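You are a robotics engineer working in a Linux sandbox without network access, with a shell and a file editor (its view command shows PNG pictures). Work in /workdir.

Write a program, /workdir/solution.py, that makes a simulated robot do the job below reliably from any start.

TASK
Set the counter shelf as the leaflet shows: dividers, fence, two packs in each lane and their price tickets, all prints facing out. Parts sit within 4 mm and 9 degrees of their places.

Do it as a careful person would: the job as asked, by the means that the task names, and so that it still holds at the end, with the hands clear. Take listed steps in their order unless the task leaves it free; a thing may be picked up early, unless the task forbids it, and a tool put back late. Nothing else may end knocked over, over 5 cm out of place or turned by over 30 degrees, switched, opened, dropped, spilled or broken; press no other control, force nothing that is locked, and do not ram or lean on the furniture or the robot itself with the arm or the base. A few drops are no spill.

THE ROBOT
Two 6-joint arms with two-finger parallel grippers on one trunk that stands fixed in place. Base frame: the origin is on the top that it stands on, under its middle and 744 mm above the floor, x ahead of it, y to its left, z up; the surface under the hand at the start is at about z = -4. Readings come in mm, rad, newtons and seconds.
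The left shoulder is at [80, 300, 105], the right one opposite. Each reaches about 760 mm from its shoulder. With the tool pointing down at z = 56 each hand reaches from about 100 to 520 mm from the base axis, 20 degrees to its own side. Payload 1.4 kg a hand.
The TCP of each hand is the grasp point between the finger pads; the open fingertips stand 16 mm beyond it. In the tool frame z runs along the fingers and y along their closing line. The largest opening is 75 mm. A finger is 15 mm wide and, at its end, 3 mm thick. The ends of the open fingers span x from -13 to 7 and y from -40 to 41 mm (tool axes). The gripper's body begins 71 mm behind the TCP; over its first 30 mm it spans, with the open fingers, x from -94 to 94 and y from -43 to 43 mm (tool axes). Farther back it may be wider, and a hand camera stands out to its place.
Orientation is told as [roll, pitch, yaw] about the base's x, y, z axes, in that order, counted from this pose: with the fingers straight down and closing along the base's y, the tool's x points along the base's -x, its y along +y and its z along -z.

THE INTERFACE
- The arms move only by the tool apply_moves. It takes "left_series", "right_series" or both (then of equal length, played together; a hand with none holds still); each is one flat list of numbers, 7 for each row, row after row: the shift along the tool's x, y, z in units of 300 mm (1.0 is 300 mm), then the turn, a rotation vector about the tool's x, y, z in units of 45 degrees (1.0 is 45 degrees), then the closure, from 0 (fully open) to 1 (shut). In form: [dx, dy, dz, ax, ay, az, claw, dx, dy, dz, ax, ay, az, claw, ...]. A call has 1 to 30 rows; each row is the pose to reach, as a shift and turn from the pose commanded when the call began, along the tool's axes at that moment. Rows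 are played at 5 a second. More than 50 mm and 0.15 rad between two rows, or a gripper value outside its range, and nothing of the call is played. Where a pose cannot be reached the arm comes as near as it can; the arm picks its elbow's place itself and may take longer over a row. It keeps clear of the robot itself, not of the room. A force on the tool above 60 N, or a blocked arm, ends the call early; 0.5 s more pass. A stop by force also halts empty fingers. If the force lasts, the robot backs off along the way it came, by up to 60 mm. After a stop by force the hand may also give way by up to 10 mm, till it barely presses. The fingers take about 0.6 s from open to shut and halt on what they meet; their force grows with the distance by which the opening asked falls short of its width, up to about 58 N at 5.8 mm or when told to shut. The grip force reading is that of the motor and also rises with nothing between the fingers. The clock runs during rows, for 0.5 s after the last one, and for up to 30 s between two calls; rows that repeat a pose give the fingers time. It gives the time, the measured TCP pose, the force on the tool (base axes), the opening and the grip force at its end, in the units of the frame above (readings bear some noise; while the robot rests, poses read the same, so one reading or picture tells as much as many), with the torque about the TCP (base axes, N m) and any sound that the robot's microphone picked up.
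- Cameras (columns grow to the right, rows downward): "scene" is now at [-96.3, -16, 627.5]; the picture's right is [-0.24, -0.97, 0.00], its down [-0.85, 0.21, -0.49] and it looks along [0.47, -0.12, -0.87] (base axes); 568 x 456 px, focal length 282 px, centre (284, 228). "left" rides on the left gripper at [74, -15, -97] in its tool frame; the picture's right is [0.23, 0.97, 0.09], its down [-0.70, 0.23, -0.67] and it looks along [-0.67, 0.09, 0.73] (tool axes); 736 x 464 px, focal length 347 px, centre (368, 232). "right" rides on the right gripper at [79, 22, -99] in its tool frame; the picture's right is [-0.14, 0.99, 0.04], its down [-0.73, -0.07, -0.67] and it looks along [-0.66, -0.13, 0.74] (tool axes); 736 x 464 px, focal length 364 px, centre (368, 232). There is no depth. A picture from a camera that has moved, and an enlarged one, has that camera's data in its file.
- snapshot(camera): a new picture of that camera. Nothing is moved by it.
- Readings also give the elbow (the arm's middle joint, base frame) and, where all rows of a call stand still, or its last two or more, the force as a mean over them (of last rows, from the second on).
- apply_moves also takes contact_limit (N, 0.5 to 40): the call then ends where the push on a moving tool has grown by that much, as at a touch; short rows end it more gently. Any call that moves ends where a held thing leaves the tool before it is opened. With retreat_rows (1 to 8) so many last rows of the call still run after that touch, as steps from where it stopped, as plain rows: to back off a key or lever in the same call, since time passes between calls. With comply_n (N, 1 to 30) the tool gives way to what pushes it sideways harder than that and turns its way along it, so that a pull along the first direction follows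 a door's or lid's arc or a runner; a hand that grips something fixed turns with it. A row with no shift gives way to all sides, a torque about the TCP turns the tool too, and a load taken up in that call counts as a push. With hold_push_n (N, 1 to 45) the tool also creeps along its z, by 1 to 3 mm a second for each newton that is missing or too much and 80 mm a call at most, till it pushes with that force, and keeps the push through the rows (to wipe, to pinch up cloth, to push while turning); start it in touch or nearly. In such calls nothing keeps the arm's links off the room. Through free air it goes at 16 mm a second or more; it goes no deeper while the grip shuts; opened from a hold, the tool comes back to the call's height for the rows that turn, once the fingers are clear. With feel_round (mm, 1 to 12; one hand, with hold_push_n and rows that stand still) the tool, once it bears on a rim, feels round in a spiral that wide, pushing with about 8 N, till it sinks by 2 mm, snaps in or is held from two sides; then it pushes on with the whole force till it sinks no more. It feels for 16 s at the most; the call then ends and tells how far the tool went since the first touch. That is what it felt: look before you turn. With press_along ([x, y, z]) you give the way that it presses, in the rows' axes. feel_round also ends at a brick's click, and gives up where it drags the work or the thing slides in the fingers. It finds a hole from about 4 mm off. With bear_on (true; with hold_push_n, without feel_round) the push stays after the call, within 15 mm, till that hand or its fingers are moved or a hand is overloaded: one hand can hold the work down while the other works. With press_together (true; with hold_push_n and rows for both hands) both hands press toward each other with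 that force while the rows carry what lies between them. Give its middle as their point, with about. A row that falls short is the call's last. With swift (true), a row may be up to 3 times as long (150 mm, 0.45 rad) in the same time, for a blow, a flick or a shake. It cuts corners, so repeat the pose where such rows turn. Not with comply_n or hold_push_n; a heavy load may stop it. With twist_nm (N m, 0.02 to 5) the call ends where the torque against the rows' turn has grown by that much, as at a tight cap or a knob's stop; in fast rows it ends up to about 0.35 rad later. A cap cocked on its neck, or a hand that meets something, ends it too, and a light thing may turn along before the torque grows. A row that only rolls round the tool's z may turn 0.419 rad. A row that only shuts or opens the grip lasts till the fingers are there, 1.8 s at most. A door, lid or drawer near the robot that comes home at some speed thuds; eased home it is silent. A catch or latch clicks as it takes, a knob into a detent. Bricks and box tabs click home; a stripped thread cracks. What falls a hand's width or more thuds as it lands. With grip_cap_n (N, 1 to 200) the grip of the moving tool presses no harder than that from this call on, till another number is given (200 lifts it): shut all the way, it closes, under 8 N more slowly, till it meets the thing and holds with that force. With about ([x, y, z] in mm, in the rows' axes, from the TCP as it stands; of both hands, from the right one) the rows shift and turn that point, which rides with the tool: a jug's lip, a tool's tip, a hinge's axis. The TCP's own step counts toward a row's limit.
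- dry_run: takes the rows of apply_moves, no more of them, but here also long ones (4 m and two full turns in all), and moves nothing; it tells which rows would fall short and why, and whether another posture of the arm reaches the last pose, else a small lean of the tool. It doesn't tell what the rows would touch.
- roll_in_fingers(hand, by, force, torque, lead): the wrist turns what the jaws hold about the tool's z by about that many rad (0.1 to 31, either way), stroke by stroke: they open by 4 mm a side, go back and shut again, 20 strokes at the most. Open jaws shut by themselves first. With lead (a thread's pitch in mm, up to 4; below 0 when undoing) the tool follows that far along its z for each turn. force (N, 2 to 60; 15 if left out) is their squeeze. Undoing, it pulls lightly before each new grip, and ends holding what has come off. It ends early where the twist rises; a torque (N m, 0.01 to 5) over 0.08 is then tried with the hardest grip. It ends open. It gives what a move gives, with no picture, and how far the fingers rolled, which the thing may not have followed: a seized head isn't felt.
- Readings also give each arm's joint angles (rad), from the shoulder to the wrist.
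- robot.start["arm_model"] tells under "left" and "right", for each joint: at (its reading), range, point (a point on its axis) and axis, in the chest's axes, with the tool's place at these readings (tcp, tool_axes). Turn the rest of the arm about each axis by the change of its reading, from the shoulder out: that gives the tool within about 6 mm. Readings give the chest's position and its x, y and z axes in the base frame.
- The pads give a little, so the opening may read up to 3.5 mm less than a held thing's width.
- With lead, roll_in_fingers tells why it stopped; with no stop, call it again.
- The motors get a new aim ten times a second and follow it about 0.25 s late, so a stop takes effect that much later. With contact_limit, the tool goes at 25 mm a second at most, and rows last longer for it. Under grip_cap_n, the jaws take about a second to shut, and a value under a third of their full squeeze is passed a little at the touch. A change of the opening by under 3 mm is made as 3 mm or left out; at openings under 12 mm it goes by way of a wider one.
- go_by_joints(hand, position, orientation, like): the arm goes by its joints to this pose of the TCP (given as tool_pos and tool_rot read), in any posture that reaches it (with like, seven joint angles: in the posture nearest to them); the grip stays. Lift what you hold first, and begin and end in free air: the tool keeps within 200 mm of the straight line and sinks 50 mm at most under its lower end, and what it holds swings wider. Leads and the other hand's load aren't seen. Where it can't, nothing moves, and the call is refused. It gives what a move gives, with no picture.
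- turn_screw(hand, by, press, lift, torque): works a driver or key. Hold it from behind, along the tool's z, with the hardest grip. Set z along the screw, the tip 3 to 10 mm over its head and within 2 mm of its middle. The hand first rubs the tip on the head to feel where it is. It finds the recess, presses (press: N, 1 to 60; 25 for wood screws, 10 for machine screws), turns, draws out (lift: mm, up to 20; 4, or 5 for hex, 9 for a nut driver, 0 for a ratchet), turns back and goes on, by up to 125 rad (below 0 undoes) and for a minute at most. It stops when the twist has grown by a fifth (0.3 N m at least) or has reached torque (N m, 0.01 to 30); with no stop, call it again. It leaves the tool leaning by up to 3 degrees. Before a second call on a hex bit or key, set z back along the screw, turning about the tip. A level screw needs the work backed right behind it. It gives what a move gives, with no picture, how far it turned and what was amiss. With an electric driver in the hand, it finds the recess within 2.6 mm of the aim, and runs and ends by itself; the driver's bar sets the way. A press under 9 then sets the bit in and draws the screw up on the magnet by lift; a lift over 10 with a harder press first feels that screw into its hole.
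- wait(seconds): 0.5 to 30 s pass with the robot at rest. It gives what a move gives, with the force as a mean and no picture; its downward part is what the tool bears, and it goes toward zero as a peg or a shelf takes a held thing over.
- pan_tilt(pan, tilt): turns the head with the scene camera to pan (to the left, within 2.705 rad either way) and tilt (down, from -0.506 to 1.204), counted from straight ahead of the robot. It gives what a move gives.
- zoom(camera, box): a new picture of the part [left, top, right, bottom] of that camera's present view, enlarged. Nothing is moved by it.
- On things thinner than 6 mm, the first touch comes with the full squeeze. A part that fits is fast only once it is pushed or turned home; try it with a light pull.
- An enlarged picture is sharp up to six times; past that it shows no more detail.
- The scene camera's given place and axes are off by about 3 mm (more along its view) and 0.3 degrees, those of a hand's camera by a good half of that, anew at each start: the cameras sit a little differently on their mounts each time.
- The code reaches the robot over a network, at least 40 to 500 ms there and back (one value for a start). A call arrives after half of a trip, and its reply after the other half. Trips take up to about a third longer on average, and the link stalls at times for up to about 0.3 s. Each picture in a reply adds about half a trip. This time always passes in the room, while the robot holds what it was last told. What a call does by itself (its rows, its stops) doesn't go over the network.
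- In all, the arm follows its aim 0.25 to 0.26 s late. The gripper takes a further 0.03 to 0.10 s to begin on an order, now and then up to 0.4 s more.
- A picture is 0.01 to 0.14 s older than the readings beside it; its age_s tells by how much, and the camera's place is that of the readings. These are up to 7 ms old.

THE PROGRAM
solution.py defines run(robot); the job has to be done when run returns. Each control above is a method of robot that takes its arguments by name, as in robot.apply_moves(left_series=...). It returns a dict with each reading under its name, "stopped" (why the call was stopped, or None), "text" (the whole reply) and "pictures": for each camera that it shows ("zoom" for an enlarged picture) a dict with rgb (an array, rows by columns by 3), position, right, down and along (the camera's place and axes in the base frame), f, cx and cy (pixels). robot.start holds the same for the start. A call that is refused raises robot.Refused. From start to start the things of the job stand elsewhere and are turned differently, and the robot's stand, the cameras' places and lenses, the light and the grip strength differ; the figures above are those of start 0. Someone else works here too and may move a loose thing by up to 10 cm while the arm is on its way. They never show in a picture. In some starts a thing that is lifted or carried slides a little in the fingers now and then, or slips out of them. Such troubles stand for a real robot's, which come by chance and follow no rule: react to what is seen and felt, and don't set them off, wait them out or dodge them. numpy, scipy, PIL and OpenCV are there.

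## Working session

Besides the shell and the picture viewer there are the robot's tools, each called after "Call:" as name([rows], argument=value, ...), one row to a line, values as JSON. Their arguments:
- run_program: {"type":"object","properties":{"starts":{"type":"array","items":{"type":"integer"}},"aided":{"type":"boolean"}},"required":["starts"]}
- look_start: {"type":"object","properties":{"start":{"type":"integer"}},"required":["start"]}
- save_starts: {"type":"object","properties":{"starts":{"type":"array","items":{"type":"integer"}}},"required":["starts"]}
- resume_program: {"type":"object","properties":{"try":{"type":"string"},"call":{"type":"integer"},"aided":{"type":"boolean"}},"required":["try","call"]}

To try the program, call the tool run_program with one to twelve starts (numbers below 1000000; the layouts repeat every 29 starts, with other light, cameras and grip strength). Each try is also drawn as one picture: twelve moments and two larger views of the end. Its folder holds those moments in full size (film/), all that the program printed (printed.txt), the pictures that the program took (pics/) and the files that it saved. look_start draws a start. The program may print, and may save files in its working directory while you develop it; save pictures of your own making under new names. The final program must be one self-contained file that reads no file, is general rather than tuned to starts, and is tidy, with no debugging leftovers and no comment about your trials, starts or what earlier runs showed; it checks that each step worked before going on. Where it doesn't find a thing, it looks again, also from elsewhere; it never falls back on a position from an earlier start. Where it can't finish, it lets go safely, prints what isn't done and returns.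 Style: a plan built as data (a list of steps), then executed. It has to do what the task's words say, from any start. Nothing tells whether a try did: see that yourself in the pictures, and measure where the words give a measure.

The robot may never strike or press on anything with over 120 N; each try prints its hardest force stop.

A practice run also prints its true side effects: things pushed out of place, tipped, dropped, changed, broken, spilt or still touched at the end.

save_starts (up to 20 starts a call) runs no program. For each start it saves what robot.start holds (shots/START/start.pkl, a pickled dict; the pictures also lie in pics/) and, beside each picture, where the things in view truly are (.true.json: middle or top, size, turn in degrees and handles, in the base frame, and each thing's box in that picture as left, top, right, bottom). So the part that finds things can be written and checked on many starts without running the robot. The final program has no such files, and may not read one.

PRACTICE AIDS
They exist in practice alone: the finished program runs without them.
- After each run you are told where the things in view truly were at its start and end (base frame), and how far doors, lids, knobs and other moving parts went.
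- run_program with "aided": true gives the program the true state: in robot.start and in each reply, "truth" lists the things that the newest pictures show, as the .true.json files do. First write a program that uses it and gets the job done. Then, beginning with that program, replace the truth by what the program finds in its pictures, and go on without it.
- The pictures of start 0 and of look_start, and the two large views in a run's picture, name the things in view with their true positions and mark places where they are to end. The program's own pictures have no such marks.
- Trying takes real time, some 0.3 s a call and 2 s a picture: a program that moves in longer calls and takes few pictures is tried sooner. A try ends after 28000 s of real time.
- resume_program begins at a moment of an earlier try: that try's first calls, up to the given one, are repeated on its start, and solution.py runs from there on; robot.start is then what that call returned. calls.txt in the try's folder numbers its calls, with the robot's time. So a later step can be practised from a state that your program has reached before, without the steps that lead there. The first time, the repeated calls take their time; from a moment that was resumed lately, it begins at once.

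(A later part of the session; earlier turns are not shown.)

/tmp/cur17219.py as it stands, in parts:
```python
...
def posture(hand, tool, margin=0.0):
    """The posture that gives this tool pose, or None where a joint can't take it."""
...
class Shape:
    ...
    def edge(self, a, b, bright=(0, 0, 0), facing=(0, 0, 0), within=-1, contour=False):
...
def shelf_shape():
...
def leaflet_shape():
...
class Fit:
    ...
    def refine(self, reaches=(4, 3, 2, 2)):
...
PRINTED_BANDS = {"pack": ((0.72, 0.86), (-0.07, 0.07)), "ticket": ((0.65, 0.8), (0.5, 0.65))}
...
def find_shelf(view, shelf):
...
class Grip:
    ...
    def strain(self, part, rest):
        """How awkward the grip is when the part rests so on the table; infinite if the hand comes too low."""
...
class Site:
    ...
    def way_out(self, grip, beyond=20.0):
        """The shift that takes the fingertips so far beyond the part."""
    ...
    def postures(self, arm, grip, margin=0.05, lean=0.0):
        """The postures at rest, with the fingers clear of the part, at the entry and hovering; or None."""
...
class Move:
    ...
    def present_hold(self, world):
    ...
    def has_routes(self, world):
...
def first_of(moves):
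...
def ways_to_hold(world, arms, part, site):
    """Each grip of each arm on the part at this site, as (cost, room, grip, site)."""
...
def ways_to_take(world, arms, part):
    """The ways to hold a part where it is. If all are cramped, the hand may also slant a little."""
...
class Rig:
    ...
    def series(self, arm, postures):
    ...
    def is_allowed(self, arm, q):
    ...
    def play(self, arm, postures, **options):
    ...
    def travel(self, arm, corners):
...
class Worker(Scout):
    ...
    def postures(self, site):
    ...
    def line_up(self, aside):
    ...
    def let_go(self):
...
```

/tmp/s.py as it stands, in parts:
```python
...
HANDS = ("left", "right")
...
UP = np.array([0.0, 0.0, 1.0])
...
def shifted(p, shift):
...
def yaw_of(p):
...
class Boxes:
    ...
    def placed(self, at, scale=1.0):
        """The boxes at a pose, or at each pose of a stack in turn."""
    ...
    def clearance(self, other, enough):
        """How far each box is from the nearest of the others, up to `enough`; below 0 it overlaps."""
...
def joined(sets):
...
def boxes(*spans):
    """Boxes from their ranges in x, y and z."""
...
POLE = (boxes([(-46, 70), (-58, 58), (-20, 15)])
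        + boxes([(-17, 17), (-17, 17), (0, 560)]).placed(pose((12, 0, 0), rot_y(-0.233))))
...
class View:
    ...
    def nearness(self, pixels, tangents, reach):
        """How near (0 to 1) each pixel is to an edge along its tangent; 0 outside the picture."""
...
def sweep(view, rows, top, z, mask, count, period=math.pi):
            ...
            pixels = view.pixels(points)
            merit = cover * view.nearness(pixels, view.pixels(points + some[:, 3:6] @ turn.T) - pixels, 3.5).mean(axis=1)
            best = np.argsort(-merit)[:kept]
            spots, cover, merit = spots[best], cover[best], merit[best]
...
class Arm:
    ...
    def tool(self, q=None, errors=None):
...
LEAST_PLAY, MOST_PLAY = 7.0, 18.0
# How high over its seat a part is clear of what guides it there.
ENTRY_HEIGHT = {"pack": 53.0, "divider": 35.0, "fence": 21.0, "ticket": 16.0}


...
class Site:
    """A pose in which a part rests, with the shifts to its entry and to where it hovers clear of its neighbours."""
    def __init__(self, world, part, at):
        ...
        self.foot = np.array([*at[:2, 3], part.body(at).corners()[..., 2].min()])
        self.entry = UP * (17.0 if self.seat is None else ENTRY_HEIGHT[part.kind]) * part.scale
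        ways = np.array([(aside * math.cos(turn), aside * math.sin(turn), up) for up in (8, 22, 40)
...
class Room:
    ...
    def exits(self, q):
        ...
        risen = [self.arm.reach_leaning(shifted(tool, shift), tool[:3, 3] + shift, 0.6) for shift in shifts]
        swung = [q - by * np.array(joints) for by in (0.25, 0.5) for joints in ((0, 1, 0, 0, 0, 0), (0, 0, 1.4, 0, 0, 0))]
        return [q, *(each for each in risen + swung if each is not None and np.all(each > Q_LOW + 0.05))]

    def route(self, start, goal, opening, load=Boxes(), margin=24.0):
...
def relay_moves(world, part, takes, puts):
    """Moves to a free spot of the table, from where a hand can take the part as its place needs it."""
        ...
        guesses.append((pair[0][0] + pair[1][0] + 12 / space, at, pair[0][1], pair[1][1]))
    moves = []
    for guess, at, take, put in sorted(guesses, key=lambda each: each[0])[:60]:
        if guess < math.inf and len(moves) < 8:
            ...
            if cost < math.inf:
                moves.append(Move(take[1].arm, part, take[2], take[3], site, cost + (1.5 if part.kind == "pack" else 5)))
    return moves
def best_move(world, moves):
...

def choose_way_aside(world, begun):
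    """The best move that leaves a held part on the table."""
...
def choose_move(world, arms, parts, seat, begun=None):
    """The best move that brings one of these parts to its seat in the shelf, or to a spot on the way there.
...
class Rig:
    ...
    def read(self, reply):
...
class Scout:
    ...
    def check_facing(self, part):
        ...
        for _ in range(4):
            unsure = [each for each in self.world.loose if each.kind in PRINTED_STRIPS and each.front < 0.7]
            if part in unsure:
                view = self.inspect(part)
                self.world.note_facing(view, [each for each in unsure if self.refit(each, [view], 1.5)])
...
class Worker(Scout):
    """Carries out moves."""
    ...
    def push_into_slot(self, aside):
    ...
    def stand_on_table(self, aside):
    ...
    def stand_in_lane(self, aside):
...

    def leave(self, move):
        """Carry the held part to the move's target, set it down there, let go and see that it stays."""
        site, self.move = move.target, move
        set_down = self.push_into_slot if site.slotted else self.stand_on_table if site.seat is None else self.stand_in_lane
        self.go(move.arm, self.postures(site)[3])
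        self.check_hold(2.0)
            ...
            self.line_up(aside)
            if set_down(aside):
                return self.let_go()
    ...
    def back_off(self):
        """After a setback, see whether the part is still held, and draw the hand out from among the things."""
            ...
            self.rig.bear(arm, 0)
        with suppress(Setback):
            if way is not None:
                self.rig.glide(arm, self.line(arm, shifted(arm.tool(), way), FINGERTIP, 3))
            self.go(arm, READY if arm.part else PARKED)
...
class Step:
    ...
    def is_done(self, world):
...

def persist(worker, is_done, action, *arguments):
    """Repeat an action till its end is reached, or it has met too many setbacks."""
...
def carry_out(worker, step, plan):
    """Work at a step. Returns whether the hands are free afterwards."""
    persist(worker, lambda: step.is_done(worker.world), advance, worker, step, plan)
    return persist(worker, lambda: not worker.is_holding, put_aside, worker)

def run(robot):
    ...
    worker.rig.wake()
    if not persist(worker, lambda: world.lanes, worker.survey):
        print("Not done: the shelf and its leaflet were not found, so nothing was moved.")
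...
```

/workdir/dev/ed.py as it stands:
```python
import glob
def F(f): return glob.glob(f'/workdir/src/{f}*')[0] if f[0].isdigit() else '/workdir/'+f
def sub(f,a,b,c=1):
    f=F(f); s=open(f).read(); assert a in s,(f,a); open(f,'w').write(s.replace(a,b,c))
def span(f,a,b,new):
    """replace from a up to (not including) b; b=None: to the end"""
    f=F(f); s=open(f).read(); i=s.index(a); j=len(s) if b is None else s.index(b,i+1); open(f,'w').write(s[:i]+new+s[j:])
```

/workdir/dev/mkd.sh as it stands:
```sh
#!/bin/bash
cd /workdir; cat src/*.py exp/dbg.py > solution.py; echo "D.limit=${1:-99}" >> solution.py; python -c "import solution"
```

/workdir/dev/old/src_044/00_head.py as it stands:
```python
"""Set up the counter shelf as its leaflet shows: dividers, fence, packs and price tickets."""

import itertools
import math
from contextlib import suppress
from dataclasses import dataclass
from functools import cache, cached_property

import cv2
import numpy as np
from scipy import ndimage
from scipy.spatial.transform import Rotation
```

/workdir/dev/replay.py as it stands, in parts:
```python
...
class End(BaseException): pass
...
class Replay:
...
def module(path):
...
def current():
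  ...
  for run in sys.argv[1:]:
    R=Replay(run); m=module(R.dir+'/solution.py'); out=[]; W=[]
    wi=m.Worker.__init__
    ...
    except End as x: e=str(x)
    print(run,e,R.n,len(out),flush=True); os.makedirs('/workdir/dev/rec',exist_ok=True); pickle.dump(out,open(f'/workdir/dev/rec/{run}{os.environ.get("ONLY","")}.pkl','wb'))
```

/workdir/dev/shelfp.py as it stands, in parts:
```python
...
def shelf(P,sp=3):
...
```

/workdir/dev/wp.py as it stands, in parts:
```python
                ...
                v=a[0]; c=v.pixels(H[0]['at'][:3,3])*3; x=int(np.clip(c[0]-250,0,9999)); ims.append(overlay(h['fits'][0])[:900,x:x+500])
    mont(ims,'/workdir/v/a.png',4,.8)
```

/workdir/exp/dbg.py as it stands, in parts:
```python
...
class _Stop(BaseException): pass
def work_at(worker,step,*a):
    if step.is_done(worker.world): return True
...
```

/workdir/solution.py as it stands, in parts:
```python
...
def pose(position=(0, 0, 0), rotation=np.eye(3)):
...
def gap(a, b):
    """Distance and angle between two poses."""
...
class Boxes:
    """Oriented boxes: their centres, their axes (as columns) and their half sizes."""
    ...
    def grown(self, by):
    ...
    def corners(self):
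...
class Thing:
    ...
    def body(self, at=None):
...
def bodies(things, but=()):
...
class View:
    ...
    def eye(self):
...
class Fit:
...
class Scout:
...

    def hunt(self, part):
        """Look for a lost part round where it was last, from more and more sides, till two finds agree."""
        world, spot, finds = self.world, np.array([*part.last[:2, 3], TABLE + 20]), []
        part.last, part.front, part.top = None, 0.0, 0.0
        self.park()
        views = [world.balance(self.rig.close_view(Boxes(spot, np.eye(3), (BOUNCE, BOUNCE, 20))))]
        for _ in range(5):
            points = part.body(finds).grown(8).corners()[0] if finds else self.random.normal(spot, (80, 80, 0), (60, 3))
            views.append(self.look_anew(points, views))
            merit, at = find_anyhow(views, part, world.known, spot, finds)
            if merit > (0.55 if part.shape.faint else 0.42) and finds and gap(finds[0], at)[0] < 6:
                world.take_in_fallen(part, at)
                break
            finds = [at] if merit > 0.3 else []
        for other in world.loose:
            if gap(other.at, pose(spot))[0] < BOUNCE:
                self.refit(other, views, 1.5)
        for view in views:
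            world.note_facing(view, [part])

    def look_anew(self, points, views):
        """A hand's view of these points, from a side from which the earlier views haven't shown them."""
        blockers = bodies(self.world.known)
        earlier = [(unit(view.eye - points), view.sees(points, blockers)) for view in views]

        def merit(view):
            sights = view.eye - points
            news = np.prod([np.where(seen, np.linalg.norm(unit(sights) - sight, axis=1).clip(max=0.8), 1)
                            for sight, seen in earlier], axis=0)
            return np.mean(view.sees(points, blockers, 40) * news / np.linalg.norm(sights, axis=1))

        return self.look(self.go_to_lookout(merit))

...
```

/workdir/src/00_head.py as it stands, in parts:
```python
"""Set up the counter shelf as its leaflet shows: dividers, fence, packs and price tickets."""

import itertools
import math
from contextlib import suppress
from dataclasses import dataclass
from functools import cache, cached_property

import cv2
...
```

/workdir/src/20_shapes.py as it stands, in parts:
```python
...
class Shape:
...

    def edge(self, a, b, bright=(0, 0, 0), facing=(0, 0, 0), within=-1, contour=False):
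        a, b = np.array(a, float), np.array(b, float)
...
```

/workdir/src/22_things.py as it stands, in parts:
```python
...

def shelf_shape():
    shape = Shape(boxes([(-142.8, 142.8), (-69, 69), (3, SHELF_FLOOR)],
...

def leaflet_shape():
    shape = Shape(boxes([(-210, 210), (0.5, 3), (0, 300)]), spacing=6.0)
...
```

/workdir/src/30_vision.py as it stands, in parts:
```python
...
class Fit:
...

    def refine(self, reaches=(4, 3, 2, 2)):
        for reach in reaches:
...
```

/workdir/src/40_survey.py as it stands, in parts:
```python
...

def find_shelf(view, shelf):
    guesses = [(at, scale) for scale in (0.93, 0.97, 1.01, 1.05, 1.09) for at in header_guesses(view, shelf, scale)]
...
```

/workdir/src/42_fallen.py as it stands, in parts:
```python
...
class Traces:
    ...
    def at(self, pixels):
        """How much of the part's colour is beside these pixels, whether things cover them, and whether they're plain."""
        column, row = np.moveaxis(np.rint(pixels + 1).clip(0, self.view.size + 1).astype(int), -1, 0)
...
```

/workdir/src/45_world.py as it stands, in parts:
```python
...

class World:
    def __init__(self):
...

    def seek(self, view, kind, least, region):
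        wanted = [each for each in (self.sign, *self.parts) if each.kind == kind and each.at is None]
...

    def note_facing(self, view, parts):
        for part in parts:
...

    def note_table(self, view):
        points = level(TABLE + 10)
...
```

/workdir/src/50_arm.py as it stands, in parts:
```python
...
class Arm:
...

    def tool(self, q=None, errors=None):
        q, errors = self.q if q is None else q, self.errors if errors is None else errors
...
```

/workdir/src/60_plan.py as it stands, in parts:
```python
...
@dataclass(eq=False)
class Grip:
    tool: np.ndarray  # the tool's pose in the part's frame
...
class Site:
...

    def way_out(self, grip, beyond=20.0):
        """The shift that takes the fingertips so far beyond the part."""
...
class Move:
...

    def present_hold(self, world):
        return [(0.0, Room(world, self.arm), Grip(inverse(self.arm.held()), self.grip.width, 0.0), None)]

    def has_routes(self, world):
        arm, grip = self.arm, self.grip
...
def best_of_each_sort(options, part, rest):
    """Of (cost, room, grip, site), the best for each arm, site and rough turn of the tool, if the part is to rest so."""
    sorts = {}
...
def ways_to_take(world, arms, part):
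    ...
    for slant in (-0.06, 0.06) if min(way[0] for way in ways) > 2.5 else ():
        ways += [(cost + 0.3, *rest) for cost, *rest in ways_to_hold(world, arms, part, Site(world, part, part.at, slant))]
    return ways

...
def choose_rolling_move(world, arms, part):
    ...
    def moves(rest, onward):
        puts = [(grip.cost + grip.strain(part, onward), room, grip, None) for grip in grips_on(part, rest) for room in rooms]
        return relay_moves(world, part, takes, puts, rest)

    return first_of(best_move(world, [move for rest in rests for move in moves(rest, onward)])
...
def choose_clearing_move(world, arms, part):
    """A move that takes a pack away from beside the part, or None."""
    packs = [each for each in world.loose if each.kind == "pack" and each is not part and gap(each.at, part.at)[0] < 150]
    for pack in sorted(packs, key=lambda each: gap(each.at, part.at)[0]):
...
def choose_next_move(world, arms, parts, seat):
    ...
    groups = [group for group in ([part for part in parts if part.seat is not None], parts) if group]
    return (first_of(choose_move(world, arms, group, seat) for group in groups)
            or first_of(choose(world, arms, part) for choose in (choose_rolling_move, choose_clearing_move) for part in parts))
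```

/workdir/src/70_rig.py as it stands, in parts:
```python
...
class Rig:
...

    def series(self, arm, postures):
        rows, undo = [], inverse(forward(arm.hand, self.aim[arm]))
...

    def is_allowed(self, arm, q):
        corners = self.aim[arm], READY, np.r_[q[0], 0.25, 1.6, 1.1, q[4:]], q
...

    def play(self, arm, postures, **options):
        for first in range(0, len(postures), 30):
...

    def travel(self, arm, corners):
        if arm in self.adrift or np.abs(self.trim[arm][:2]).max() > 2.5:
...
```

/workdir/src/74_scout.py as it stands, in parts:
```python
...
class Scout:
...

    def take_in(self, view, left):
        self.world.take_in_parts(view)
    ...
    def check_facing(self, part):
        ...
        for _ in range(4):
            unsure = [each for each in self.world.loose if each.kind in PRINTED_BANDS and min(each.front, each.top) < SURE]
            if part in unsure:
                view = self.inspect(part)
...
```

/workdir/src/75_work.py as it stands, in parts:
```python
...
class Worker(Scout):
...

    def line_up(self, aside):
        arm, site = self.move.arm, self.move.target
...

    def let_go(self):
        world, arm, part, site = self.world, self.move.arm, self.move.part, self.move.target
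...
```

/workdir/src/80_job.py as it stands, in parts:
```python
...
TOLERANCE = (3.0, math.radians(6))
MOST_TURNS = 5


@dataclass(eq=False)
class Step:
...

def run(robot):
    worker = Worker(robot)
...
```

```bash
cd /workdir && diff -r src dev/old/src_044; cd dev && cat > /tmp/h.py <<'E'
import sys; sys.path.insert(0,'/workdir/dev')
from replay import *
np.set_printoptions(precision=2,suppress=True,linewidth=200)
R=Replay('044_start75'); m=module(R.dir+'/solution.py'); fa=m.find_anyhow; hu=m.Scout.hunt; L=[]
def h2(s,p): L.append(p.last); hu(s,p); raise End()
def f2(views,part,known,spot,g):
    T=[m.Traces(v,part,known) for v in views]; at=L[0]
    fit=m.Fit(views,part.shape,at,part.scale,m.tumbling(part,at,2.5),blockers=m.bodies(known)).search(500,2)
    e,f=zip(*(t.looks(fit) for t in T))
    print('support',fit.support,fit.seen,[len(x) for x in e],[round(float(np.mean(x)),2) for x in e if len(x)],[(len(x),round(float(np.mean(x)),2)) for x in f if len(x)],len(T[0].lines))
    ims=[]
    for v in views:
        im=v.rgb.copy()
        for u in v.pixels(fit.edges(v)[0]): cv2.circle(im,tuple(map(int,u)),1,(255,0,255),-1)
        ims.append(cv2.resize(im,(640,440))[:,:,::-1])
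    cv2.imwrite('/workdir/v/a.png',np.hstack(ims))
    return fa(views,part,known,spot,g)
m.find_anyhow=f2; m.Scout.hunt=h2
try: m.run(R)
except End: pass
E
python /tmp/h.py
```

```text
diff -r src/45_world.py dev/old/src_044/45_world.py
75,79d74
<     def is_taken(self, part, at):
<         """Whether the middle of this pose lies in another part of the same kind."""
<         fellows = bodies((other for other in self.parts if other.kind == part.kind), [part])
<         return Boxes(at[:3, 3], np.eye(3), (0, 0, 0)).clearance(fellows, 6)[0] < 5
< 
diff -r src/74_scout.py dev/old/src_044/74_scout.py
101,102c101
<         world, last, finds = self.world, part.last, []
<         spot = np.array([*last[:2, 3], TABLE + 20])
---
>         world, spot, finds = self.world, np.array([*part.last[:2, 3], TABLE + 20]), []
109c108
<             merit, at = find_anyhow(views, part, world.known, spot, [last, *finds])
---
>             merit, at = find_anyhow(views, part, world.known, spot, finds)
243c242
<         fit = max(fits, key=lambda each: each.merit - self.world.is_taken(part, each.at))
---
>         fit = max(fits, key=lambda each: each.merit)
247,248c246
<         coloured = shaded or any(paint(view, part, fit.at, blockers, 6)[0] > 0.5 for view in views)
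<         if fit.support < least or not coloured:
---
>         if fit.support < least or not (shaded or any(paint(view, part, fit.at, blockers, 6)[0] > 0.5 for view in views)):
Setback: the divider is not where it was.
support 0.7271925718979618 229 [142, 89] [1.0, 1.0] [(7, 0.0)] 216
support 0.7548316413579191 383 [142, 89, 152] [1.0, 1.0, 0.91] [(8, 0.0)] 216
```

View /workdir/v/a.png

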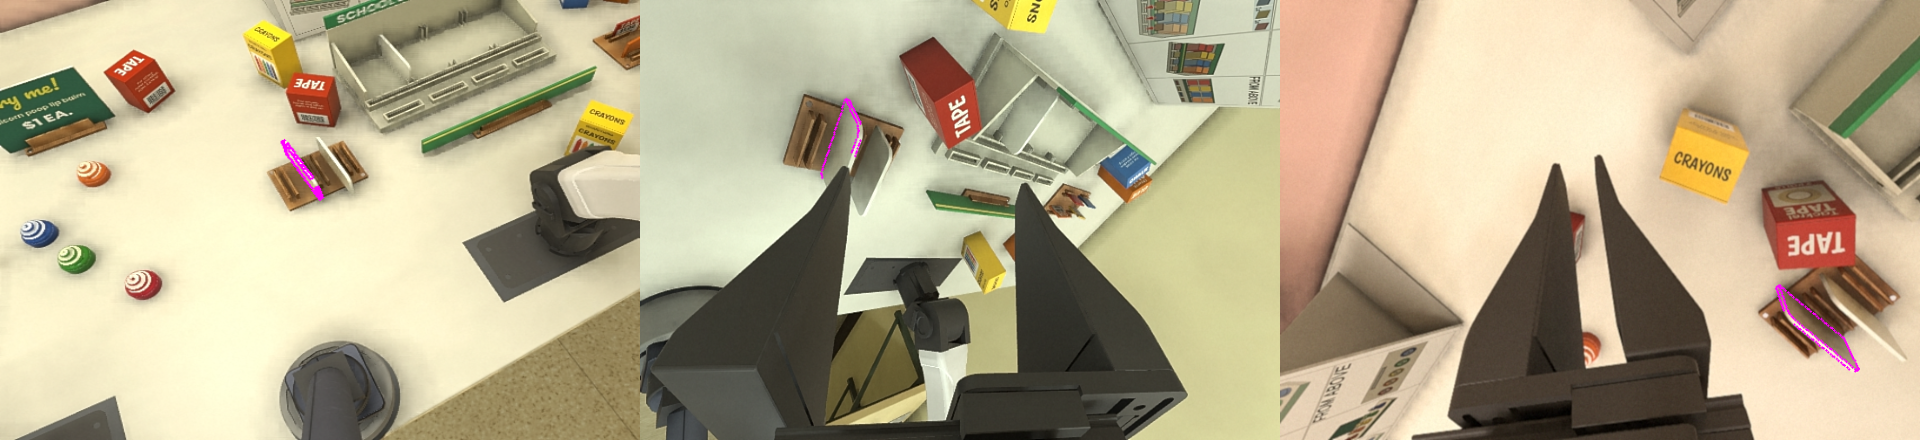

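```bash
cd /workdir && python - <<'E'
import sys; sys.path.insert(0,'dev')
from ed import *
span('74','    def hunt(self','    def look_anew','''    def hunt(self, part):
        """Look for a lost part round where it was last, and see to the things that it may have pushed."""
        world, last = self.world, part.last
        spot = np.array([*last[:2, 3], TABLE + 20])
        part.last, part.front, part.top = None, 0.0, 0.0
        self.park()
        views = [world.balance(self.rig.close_view(Boxes(spot, np.eye(3), (BOUNCE, BOUNCE, 20))))]
        at = self.track_down(part, last, spot, views)
        if at is not None:
            world.take_in_fallen(part, at)
        for other in world.loose:
            if gap(other.at, pose(spot))[0] < BOUNCE:
                self.refit(other, views, 1.5)
        for view in views:
            world.note_facing(view, [part])

    def track_down(self, part, last, spot, views):
        """Add views from more and more sides, till they show the part at its last pose or two finds agree."""
        known, finds = self.world.known, []
        for _ in range(5):
            around = self.random.normal(spot, (80, 80, 0), (60, 3))
            views.append(self.look_anew(part.body(finds).grown(8).corners()[0] if finds else around, views))
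            stayed = Fit(views, part.shape, last, part.scale, tumbling(part, last, 1.5), blockers=bodies(known))
            if part.shape.faint and stayed.search(500, 2).support > 0.65 and stayed.seen > 200:
                return stayed.at
            merit, at = find_anyhow(views, part, known, spot, [last, *finds])
            if merit > (0.55 if part.shape.faint else 0.42) and finds and gap(finds[0], at)[0] < 6:
                return at
            finds = [at] if merit > 0.3 else []
        return None

''')
E
cd dev && cat > /tmp/h.py <<'E'
import sys; sys.path.insert(0,'/workdir/dev')
from replay import *
np.set_printoptions(precision=2,suppress=True,linewidth=200)
R=Replay('044_start75'); m=module(R.dir+'/solution.py'); fa=m.find_anyhow; hu=m.Scout.hunt; L=[]
def h2(s,p): L.append(p.last); hu(s,p); raise End()
def f2(views,part,known,spot,g):
    at=L[0]
    fit=m.Fit(views,part.shape,at,part.scale,m.tumbling(part,at,1.5),blockers=m.bodies(known)).search(500,2)
    print('support',fit.support,fit.seen,fit.change)
    print('beside',[round(m.Fit(views,part.shape,a,part.scale,m.tumbling(part,a,1.5),blockers=m.bodies(known)).search(500,2).support,2) for a in [at@m.pose(d) for d in ((0,18,0),(0,36,0),(0,-18,0),(40,0,0),(0,0,25),(0,-70,0))]])
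    return fa(views,part,known,spot,g)
m.find_anyhow=f2; m.Scout.hunt=h2
try: m.run(R)
except End: pass
E
python /tmp/h.py
```

```text
Setback: the divider is not where it was.
support 0.7202529180844096 231 [ 0.18 -0.14  0.16 -0.01  0.   -0.    0.  ]
beside [0.32, 0.39, 0.32, 0.37, 0.59, 0.18]
support 0.7556270209881547 383 [ 1.05  0.01 -0.51  0.   -0.01 -0.    0.  ]
beside [0.33, 0.31, 0.33, 0.35, 0.42, 0.2]
```

```bash
cd /workdir && python - <<'E'
import sys; sys.path.insert(0,'dev')
from ed import *
sub('40','''            merit = cover * view.nearness(pixels, view.pixels(points + some[:, 3:6] @ turn.T) - pixels, 3.5).mean(axis=1)
''','''            tangents = view.pixels(points + some[:, 3:6] @ turn.T) - pixels
            merit = cover * view.nearness(pixels, tangents, 3.5).mean(axis=1)
''')
sub('42','''"""How much of the part's colour is beside these pixels, whether things cover them, and whether they're plain."""''',
 '''"""For these pixels: how much of the part's colour is beside them, and whether they're covered or plain."""''')
span('60','''        self.entry = UP * (17.0''','''    def way_out(self, grip''','''        self.entry = self.find_entry(world, part)
        self.hover = self.find_hover(world, part)

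    def find_entry(self, world, part):
        """The rise at which the part is clear of the shelf's guides, even if it is a little astray."""
        if self.seat is None:
            return UP * RACK_ENTRY * part.scale
        entry, guides = UP * ENTRY_HEIGHT[part.kind] * part.scale, bodies((world.shelf, *world.seated), [part])
        astray = [(-6, -10, 0), (6, -10, 0)] @ world.shelf.at[:3, :3].T
        while part.body([shifted(self.at, entry + by) for by in astray]).clearance(guides, 2).min() < 2:
            entry += 3 * UP
        return entry

    def find_hover(self, world, part):
        """The shift, a little beyond the entry, that takes the part farthest from everything else."""
        ways = np.array([(aside * math.cos(turn), aside * math.sin(turn), up) for up in (8, 22, 40)
                         for aside in (0, 12, 24) for turn in np.arange(8) * math.pi / 4 + yaw_of(self.at)])
        others = bodies(world.known, [part]) + world.clutter + POLE.grown(8) + joined(map(stand_body, HANDS))

        def spaces(share):
            return part.body([shifted(self.at, self.entry + share * way) for way in ways]).clearance(others, 18)

        merit = spaces(1) + 3 * np.minimum(spaces(0.5) - spaces(0), 0)
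        return self.entry + ways[np.argmax(merit - 0.12 * ways[:, 2] - 0.25 * np.hypot(*ways[:, :2].T))]

''')
sub('60','''# How high over its seat a part is clear of what guides it there.
ENTRY_HEIGHT = {"pack": 53.0, "divider": 35.0, "fence": 21.0, "ticket": 16.0}
''','''# How high over its seat a part is clear of what guides it there, and how high over a rack.
ENTRY_HEIGHT = {"pack": 53.0, "divider": 35.0, "fence": 21.0, "ticket": 16.0}
RACK_ENTRY = 17.0
''')
sub('60','''        swung = [q - by * np.array(joints) for by in (0.25, 0.5) for joints in ((0, 1, 0, 0, 0, 0), (0, 0, 1.4, 0, 0, 0))]
''','''        swung = [q - by * np.array(joints) for by in (0.25, 0.5)
                 for joints in ((0, 1, 0, 0, 0, 0), (0, 0, 1.4, 0, 0, 0))]
''')
sub('60','''"""Of (cost, room, grip, site), the best for each arm, site and rough turn of the tool, if the part is to rest so."""''',
 '''"""Of some ways to hold a part that is to rest so, the best for each arm, site and rough turn of the tool."""''')
sub('60','''    moves = []
    for guess, at, take, put in''','''    moves, risk = [], 1.5 if part.kind == "pack" else 5
    for guess, at, take, put in''')
sub('60','''site, cost + (1.5 if part.kind == "pack" else 5)))''','''site, cost + risk))''')
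sub('60','''        ways += [(cost + 0.3, *rest) for cost, *rest in ways_to_hold(world, arms, part, Site(world, part, part.at, slant))]
''','''        site = Site(world, part, part.at, slant)
        ways += [(cost + 0.3, *rest) for cost, *rest in ways_to_hold(world, arms, part, site)]
''')
sub('60','''        puts = [(grip.cost + grip.strain(part, onward), room, grip, None) for grip in grips_on(part, rest) for room in rooms]
''','''        puts = [(grip.cost + grip.strain(part, onward), room, grip, None)
                for grip in grips_on(part, rest) for room in rooms]
''')
span('60','''    packs = [each for each in world.loose if each.kind''','''def choose_way_aside''','''    packs = [each for each in world.loose if each.kind == "pack" and each is not part]
    beside = boxes([(-130, 130)] * 3).placed(part.at)
    for pack in sorted(packs, key=lambda each: gap(each.at, part.at)[0]):
        if gap(pack.at, part.at)[0] < 150:
            takes = ways_to_take(world, arms, pack)
            move = best_move(world, relay_moves(world, pack, takes, takes, shunned=beside))
            if move:
                return move
    return None


''')
sub('60','''    return (first_of(choose_move(world, arms, group, seat) for group in groups)
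            or first_of(choose(world, arms, part) for choose in (choose_rolling_move, choose_clearing_move) for part in parts))''',
'''    remedies = choose_rolling_move, choose_clearing_move
    return (first_of(choose_move(world, arms, group, seat) for group in groups)
            or first_of(choose(world, arms, part) for choose in remedies for part in parts))''')
sub('74','''            unsure = [each for each in self.world.loose if each.kind in PRINTED_BANDS and min(each.front, each.top) < SURE]
''','''            unsure = [each for each in self.world.loose
                      if each.kind in PRINTED_BANDS and min(each.front, each.top) < SURE]
''')
sub('75','''        site, self.move = move.target, move
        set_down = self.push_into_slot if site.slotted else self.stand_on_table if site.seat is None else self.stand_in_lane
''','''        site, self.move = move.target, move
''')
sub('75','''            if set_down(aside):''','''            if self.set_down(aside):''')
sub('75','''    def leave(self, move):''','''    def set_down(self, aside):
        """Bring the held part from its entry to rest. Returns whether it got there."""
        site = self.move.target
        if site.seat is None:
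            return self.stand_on_table(aside)
        return self.push_into_slot(aside) if site.slotted else self.stand_in_lane(aside)

    def leave(self, move):''')
# mishaps
sub('80','''MOST_TURNS = 5
''','''MOST_TURNS = 5
# What may end an action early: a setback, or a picture that leaves too little to reckon with.
MISHAPS = (Setback, ValueError, IndexError, cv2.error)
''')
span('80','def persist(','def work_at','''def attempt(worker, action, *arguments):
    """Do an action; if it meets a setback, tell of it and free the hand. Returns whether it went through."""
    try:
        action(worker, *arguments)
    except MISHAPS as mishap:
        print(f"Setback: {mishap}.")
        worker.back_off()
        return False
    return True


def persist(worker, is_done, action, *arguments):
    """Repeat an action till its end is reached, or it has met too many setbacks. Returns whether it is reached."""
    setbacks = 0
    for _ in range(12):
        if is_done() or setbacks >= 5:
            break
        setbacks += not attempt(worker, action, *arguments)
    return is_done()


''')
sub('80','''    persist(worker, lambda: step.is_done(worker.world), advance, worker, step, plan)
    return any(persist(worker, lambda: not worker.is_holding, action, worker) for action in (put_aside, Worker.lay_down))''',
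'''    persist(worker, lambda: step.is_done(worker.world), advance, step, plan)
    return any(persist(worker, lambda: not worker.is_holding, action) for action in (put_aside, Worker.lay_down))''')
sub('80','''        with suppress(Setback):
            worker.review()
    return True''','''        insist(worker, Worker.review)
    return True''')
sub('80','''def persist(''','''def insist(worker, action):
    """Attempt an action till it goes through, three times at the most."""
    return any(attempt(worker, action) for _ in range(3))


def persist(''')
sub('80','persist(worker, lambda: world.lanes, worker.survey)','persist(worker, lambda: world.lanes, Worker.survey)')
sub('80','''    with suppress(Setback):
        worker.park()
''','''    insist(worker, Worker.park)
''')
E
awk 'length>120{print FILENAME":"FNR": "length}' src/*.py; cat src/*.py > /tmp/s.py; python - <<'E'
import ast
t=ast.parse(open('/tmp/s.py').read())
def walk(n,p=''):
    for c in n.body:
        if isinstance(c,(ast.FunctionDef,ast.ClassDef)):
            if not ast.get_docstring(c) and (c.end_lineno-c.lineno>=3 or isinstance(c,ast.ClassDef)) and not c.name.startswith('__'): print(p+c.name,c.end_lineno-c.lineno,end='; ')
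            if isinstance(c,ast.ClassDef): walk(c,c.name+'.')
walk(t)
import re,collections
s=open('/tmp/s.py').read(); cnt=collections.Counter(re.findall(r'\w+',s))
print('\nunused',[n for n in set(re.findall(r'def (\w+)',s))|set(re.findall(r'\b[A-Z][A-Z_]{2,}\b',s)) if cnt[n]<2])
E
```

```text
pose 3; Shape.edge 5; Shape.placed_rows 4; shelf_shape 36; leaflet_shape 8; View.shows 3; Fit.at 4; Fit.refine 21; has_colour 4; find_shelf 6; World 181; World.move_shelf 3; World.seek 11; World.note_facing 11; World.note_table 10; Arm.hold 3; Arm.tool 4; Grip 12; Move.has_routes 4; Rig.read 4; Rig.series 5; Rig.is_allowed 6; Rig.play 12; Rig.travel 5; Rig.unload 3; Rig.hand_view 4; Rig.zoom 3; Scout.take_in 3; Worker.postures 4; Worker.line_up 7; Worker.push_into_slot 3; Worker.stand_on_table 3; Worker.stand_in_lane 12; Worker.let_go 13; run 17; 
unused ['__len__', '__getitem__', 'MORPH_CLOSE', 'INTER_LINEAR', 'BORDER_REPLICATE', '__add__']
```

```bash
cd /workdir && python - <<'E'
import sys,re; sys.path.insert(0,'dev')
from ed import *
def doc(f,head,text):
    p=F(f); s=open(p).read(); i=s.index(head); j=s.index(':\n',i)+2
    ind=len(s[s.rfind('\n',0,i)+1:i])+4
    sep='\n' if head.startswith('class') and s[j:].lstrip().startswith('def') else ''
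    open(p,'w').write(s[:j]+' '*ind+f'"""{text}"""\n'+sep+s[j:])
doc('20','def edge(self','Add the points of a straight edge from a to b.')
doc('22','def shelf_shape(','The empty shelf: floor, back wall with its header, side walls, slots and guides.')
doc('22','def leaflet_shape(','The leaflet: its outline and the frames of its pictures.')
doc('30','def refine(self','Draw the shape onto the nearest edges, looking so many pixels far in each round.')
doc('40','def find_shelf(','The fit of the shelf, its size included, or None.')
doc('45','class World','The things of the job, and where the table is free.')
doc('45','def seek(self','Give the best finds in this region to the missing things of one kind.')
doc('45','def note_facing(','Weigh the print that the view shows on these parts, and turn their poses to match it.')
doc('45','def note_table(','Note where the view shows bare table, and where something unknown.')
doc('50','def tool(self','The tool\'s pose in the world.')
doc('60','class Grip','A way to hold a part.')
doc('60','def has_routes(','Whether the arm can get to the source, and from there to the target with the part.')
doc('60','def present_hold(','The one way to hold the part that is left once it is in the fingers.')
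doc('70','def series(self','The rows that take the arm from its present aim through these postures.')
doc('70','def is_allowed(self','Ask the robot, without moving, whether the arm may take this posture.')
doc('70','def play(self','Aim the arm at these postures in turn; a stop is a setback.')
doc('70','def travel(self','Go through free air by these postures, of which the first is the present one.')
doc('74','def take_in(self','Find parts in a view; so much is left of the chance that more are where it has looked.')
doc('75','def line_up(self','Bring the held part over its entry, till the cameras show it there.')
doc('75','def let_go(self','Open the fingers, draw them out, and see that the part has stayed.')
doc('80','def run(robot','Read the leaflet, build the plan from it, and carry that out stage by stage.')
open(F('00'),'w').write('''"""Set up the counter shelf as its leaflet shows: dividers, fence, packs and price tickets.

The things are found by fitting their edges to the pictures, and each arm learns from its own camera where it truly
is. The plan, at the end of this file, is a list of steps, one for each part. A step is done by one or more moves:
a part that can't go straight to its place is first left on a free spot and taken anew. Each part is looked at after
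it is let go, and the whole shelf after each stage; what has fallen or shifted is looked for and put right.
"""
'''+open(F('00')).read().split('"""\n',1)[1]) if 0 else None
s=open(F('00')).read().split('"""\n',1)[1]
open(F('00'),'w').write('''"""Set up the counter shelf as its leaflet shows: dividers, fence, packs and price tickets.

The things are found by fitting their edges to the pictures, and each arm learns from its own camera where it truly
is. The plan, at the end of this file, is a list of steps, one for each part. A step is done by one or more moves:
a part that can't go straight to its place is first left on a free spot and taken anew. Each part is looked at after
it is let go, and the whole shelf after each stage; what has fallen or shifted is looked for and put right.
"""
'''+s)
E
head -20 src/00_head.py; sed -n '/^def put_aside/,$p' src/80_job.py; awk 'length>120{print FILENAME":"FNR": "length}' src/*.py; dev/mkd.sh; cat dev/par.sh
```

```text
"""Set up the counter shelf as its leaflet shows: dividers, fence, packs and price tickets.

The things are found by fitting their edges to the pictures, and each arm learns from its own camera where it truly
is. The plan, at the end of this file, is a list of steps, one for each part. A step is done by one or more moves:
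a part that can't go straight to its place is first left on a free spot and taken anew. Each part is looked at after
it is let go, and the whole shelf after each stage; what has fallen or shifted is looked for and put right.
"""

import itertools
import math
from contextlib import suppress
from dataclasses import dataclass
from functools import cache, cached_property

import cv2
import numpy as np
from scipy import ndimage
from scipy.spatial.transform import Rotation
def put_aside(worker):
    """Stand the held part on a free spot of the table."""
    move = choose_way_aside(worker.world, worker.move.part, worker.move.present_hold(worker.world))
    if move is None:
        raise Setback(f"no spot is found for the {worker.move.part}")
    worker.leave(move)


def attempt(worker, action, *arguments):
    """Do an action; if it meets a setback, tell of it and free the hand. Returns whether it went through."""
    try:
        action(worker, *arguments)
    except MISHAPS as mishap:
        print(f"Setback: {mishap}.")
        worker.back_off()
        return False
    return True


def insist(worker, action):
    """Attempt an action till it goes through, three times at the most."""
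    return any(attempt(worker, action) for _ in range(3))


def persist(worker, is_done, action, *arguments):
    """Repeat an action till its end is reached, or it has met too many setbacks. Returns whether it is reached."""
    setbacks = 0
    for _ in range(12):
        if is_done() or setbacks >= 5:
            break
        setbacks += not attempt(worker, action, *arguments)
    return is_done()


def work_at(worker, step, plan):
    """Give a step one turn. Returns whether the hands are free afterwards."""
    step.turns += 1
    persist(worker, lambda: step.is_done(worker.world), advance, step, plan)
    return any(persist(worker, lambda: not worker.is_holding, action) for action in (put_aside, Worker.lay_down))


def carry_out(worker, steps, plan):
    """Do these steps and check them; what is amiss gets another turn. Returns whether the hands are free."""
    for _ in range(3):
        due = [step for step in steps if step.turns < MOST_TURNS and not step.is_done(worker.world)]
        if not due:
            break
        if not all(work_at(worker, step, plan) for step in due):
            return False
        insist(worker, Worker.review)
    return True


def run(robot):
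    """Read the leaflet, build the plan from it, and carry that out stage by stage."""
    worker = Worker(robot)
    world = worker.world
    for arm in worker.rig.arms:
        with suppress(Setback):
            worker.rig.wake(arm)
    if not persist(worker, lambda: world.lanes, Worker.survey):
        print("Not done: the shelf and its leaflet were not found, so nothing was moved.")
        return
    plan = build_plan(world.lanes)
    begun = []
    for _, stage in itertools.groupby(plan, key=lambda step: step.stage):
        begun += stage
        if not carry_out(worker, begun, plan):
            break
    insist(worker, Worker.park)
    undone = [f"{step} ({step.stage})" for step in plan if not step.is_done(world)]
    print(f"Not done: {', '.join(undone)}." if undone else "The shelf is set as the leaflet shows.")
#!/bin/bash
export OMP_NUM_THREADS=1 OPENBLAS_NUM_THREADS=1; cd /workdir; python dev/$1.py $(seq 0 14) >/tmp/a 2>&1 & python dev/$1.py $(seq 15 28) >/tmp/b 2>&1; wait; cat /tmp/a /tmp/b
```

```bash
cd /workdir/dev && cat > same.py <<'E'
"""replay recorded runs with the current source, to see where it departs"""
from replay import *
for run in sys.argv[1:]:
    R=Replay(run); m=current()
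    try: m.run(R); e='done'
    except End as x: e=str(x)
    print(run,e,R.n,flush=True)
E
time (echo 044_start82 044_start73 | xargs -P2 -n1 python same.py)
```

```text
The shelf is set as the leaflet shows.
044_start82 done 935
Setback: the left arm: stopped in row 16 (left hand): the held thing left the tool; the commanded pose is now the measured one.
The red pack has slipped out of the fingers.
044_start73 diverged at 1679: apply_moves vs apply_moves 1679
real	2m13.338s
user	4m20.420s
sys	0m1.625s
```

```bash
cd /workdir && cat src/*.py > solution.py && python -c "import solution" && cp -r src dev/old/src_045 && wc -l solution.py && grep -n "open(\|pickle\|truth" solution.py
```

```text
2672 solution.py
```

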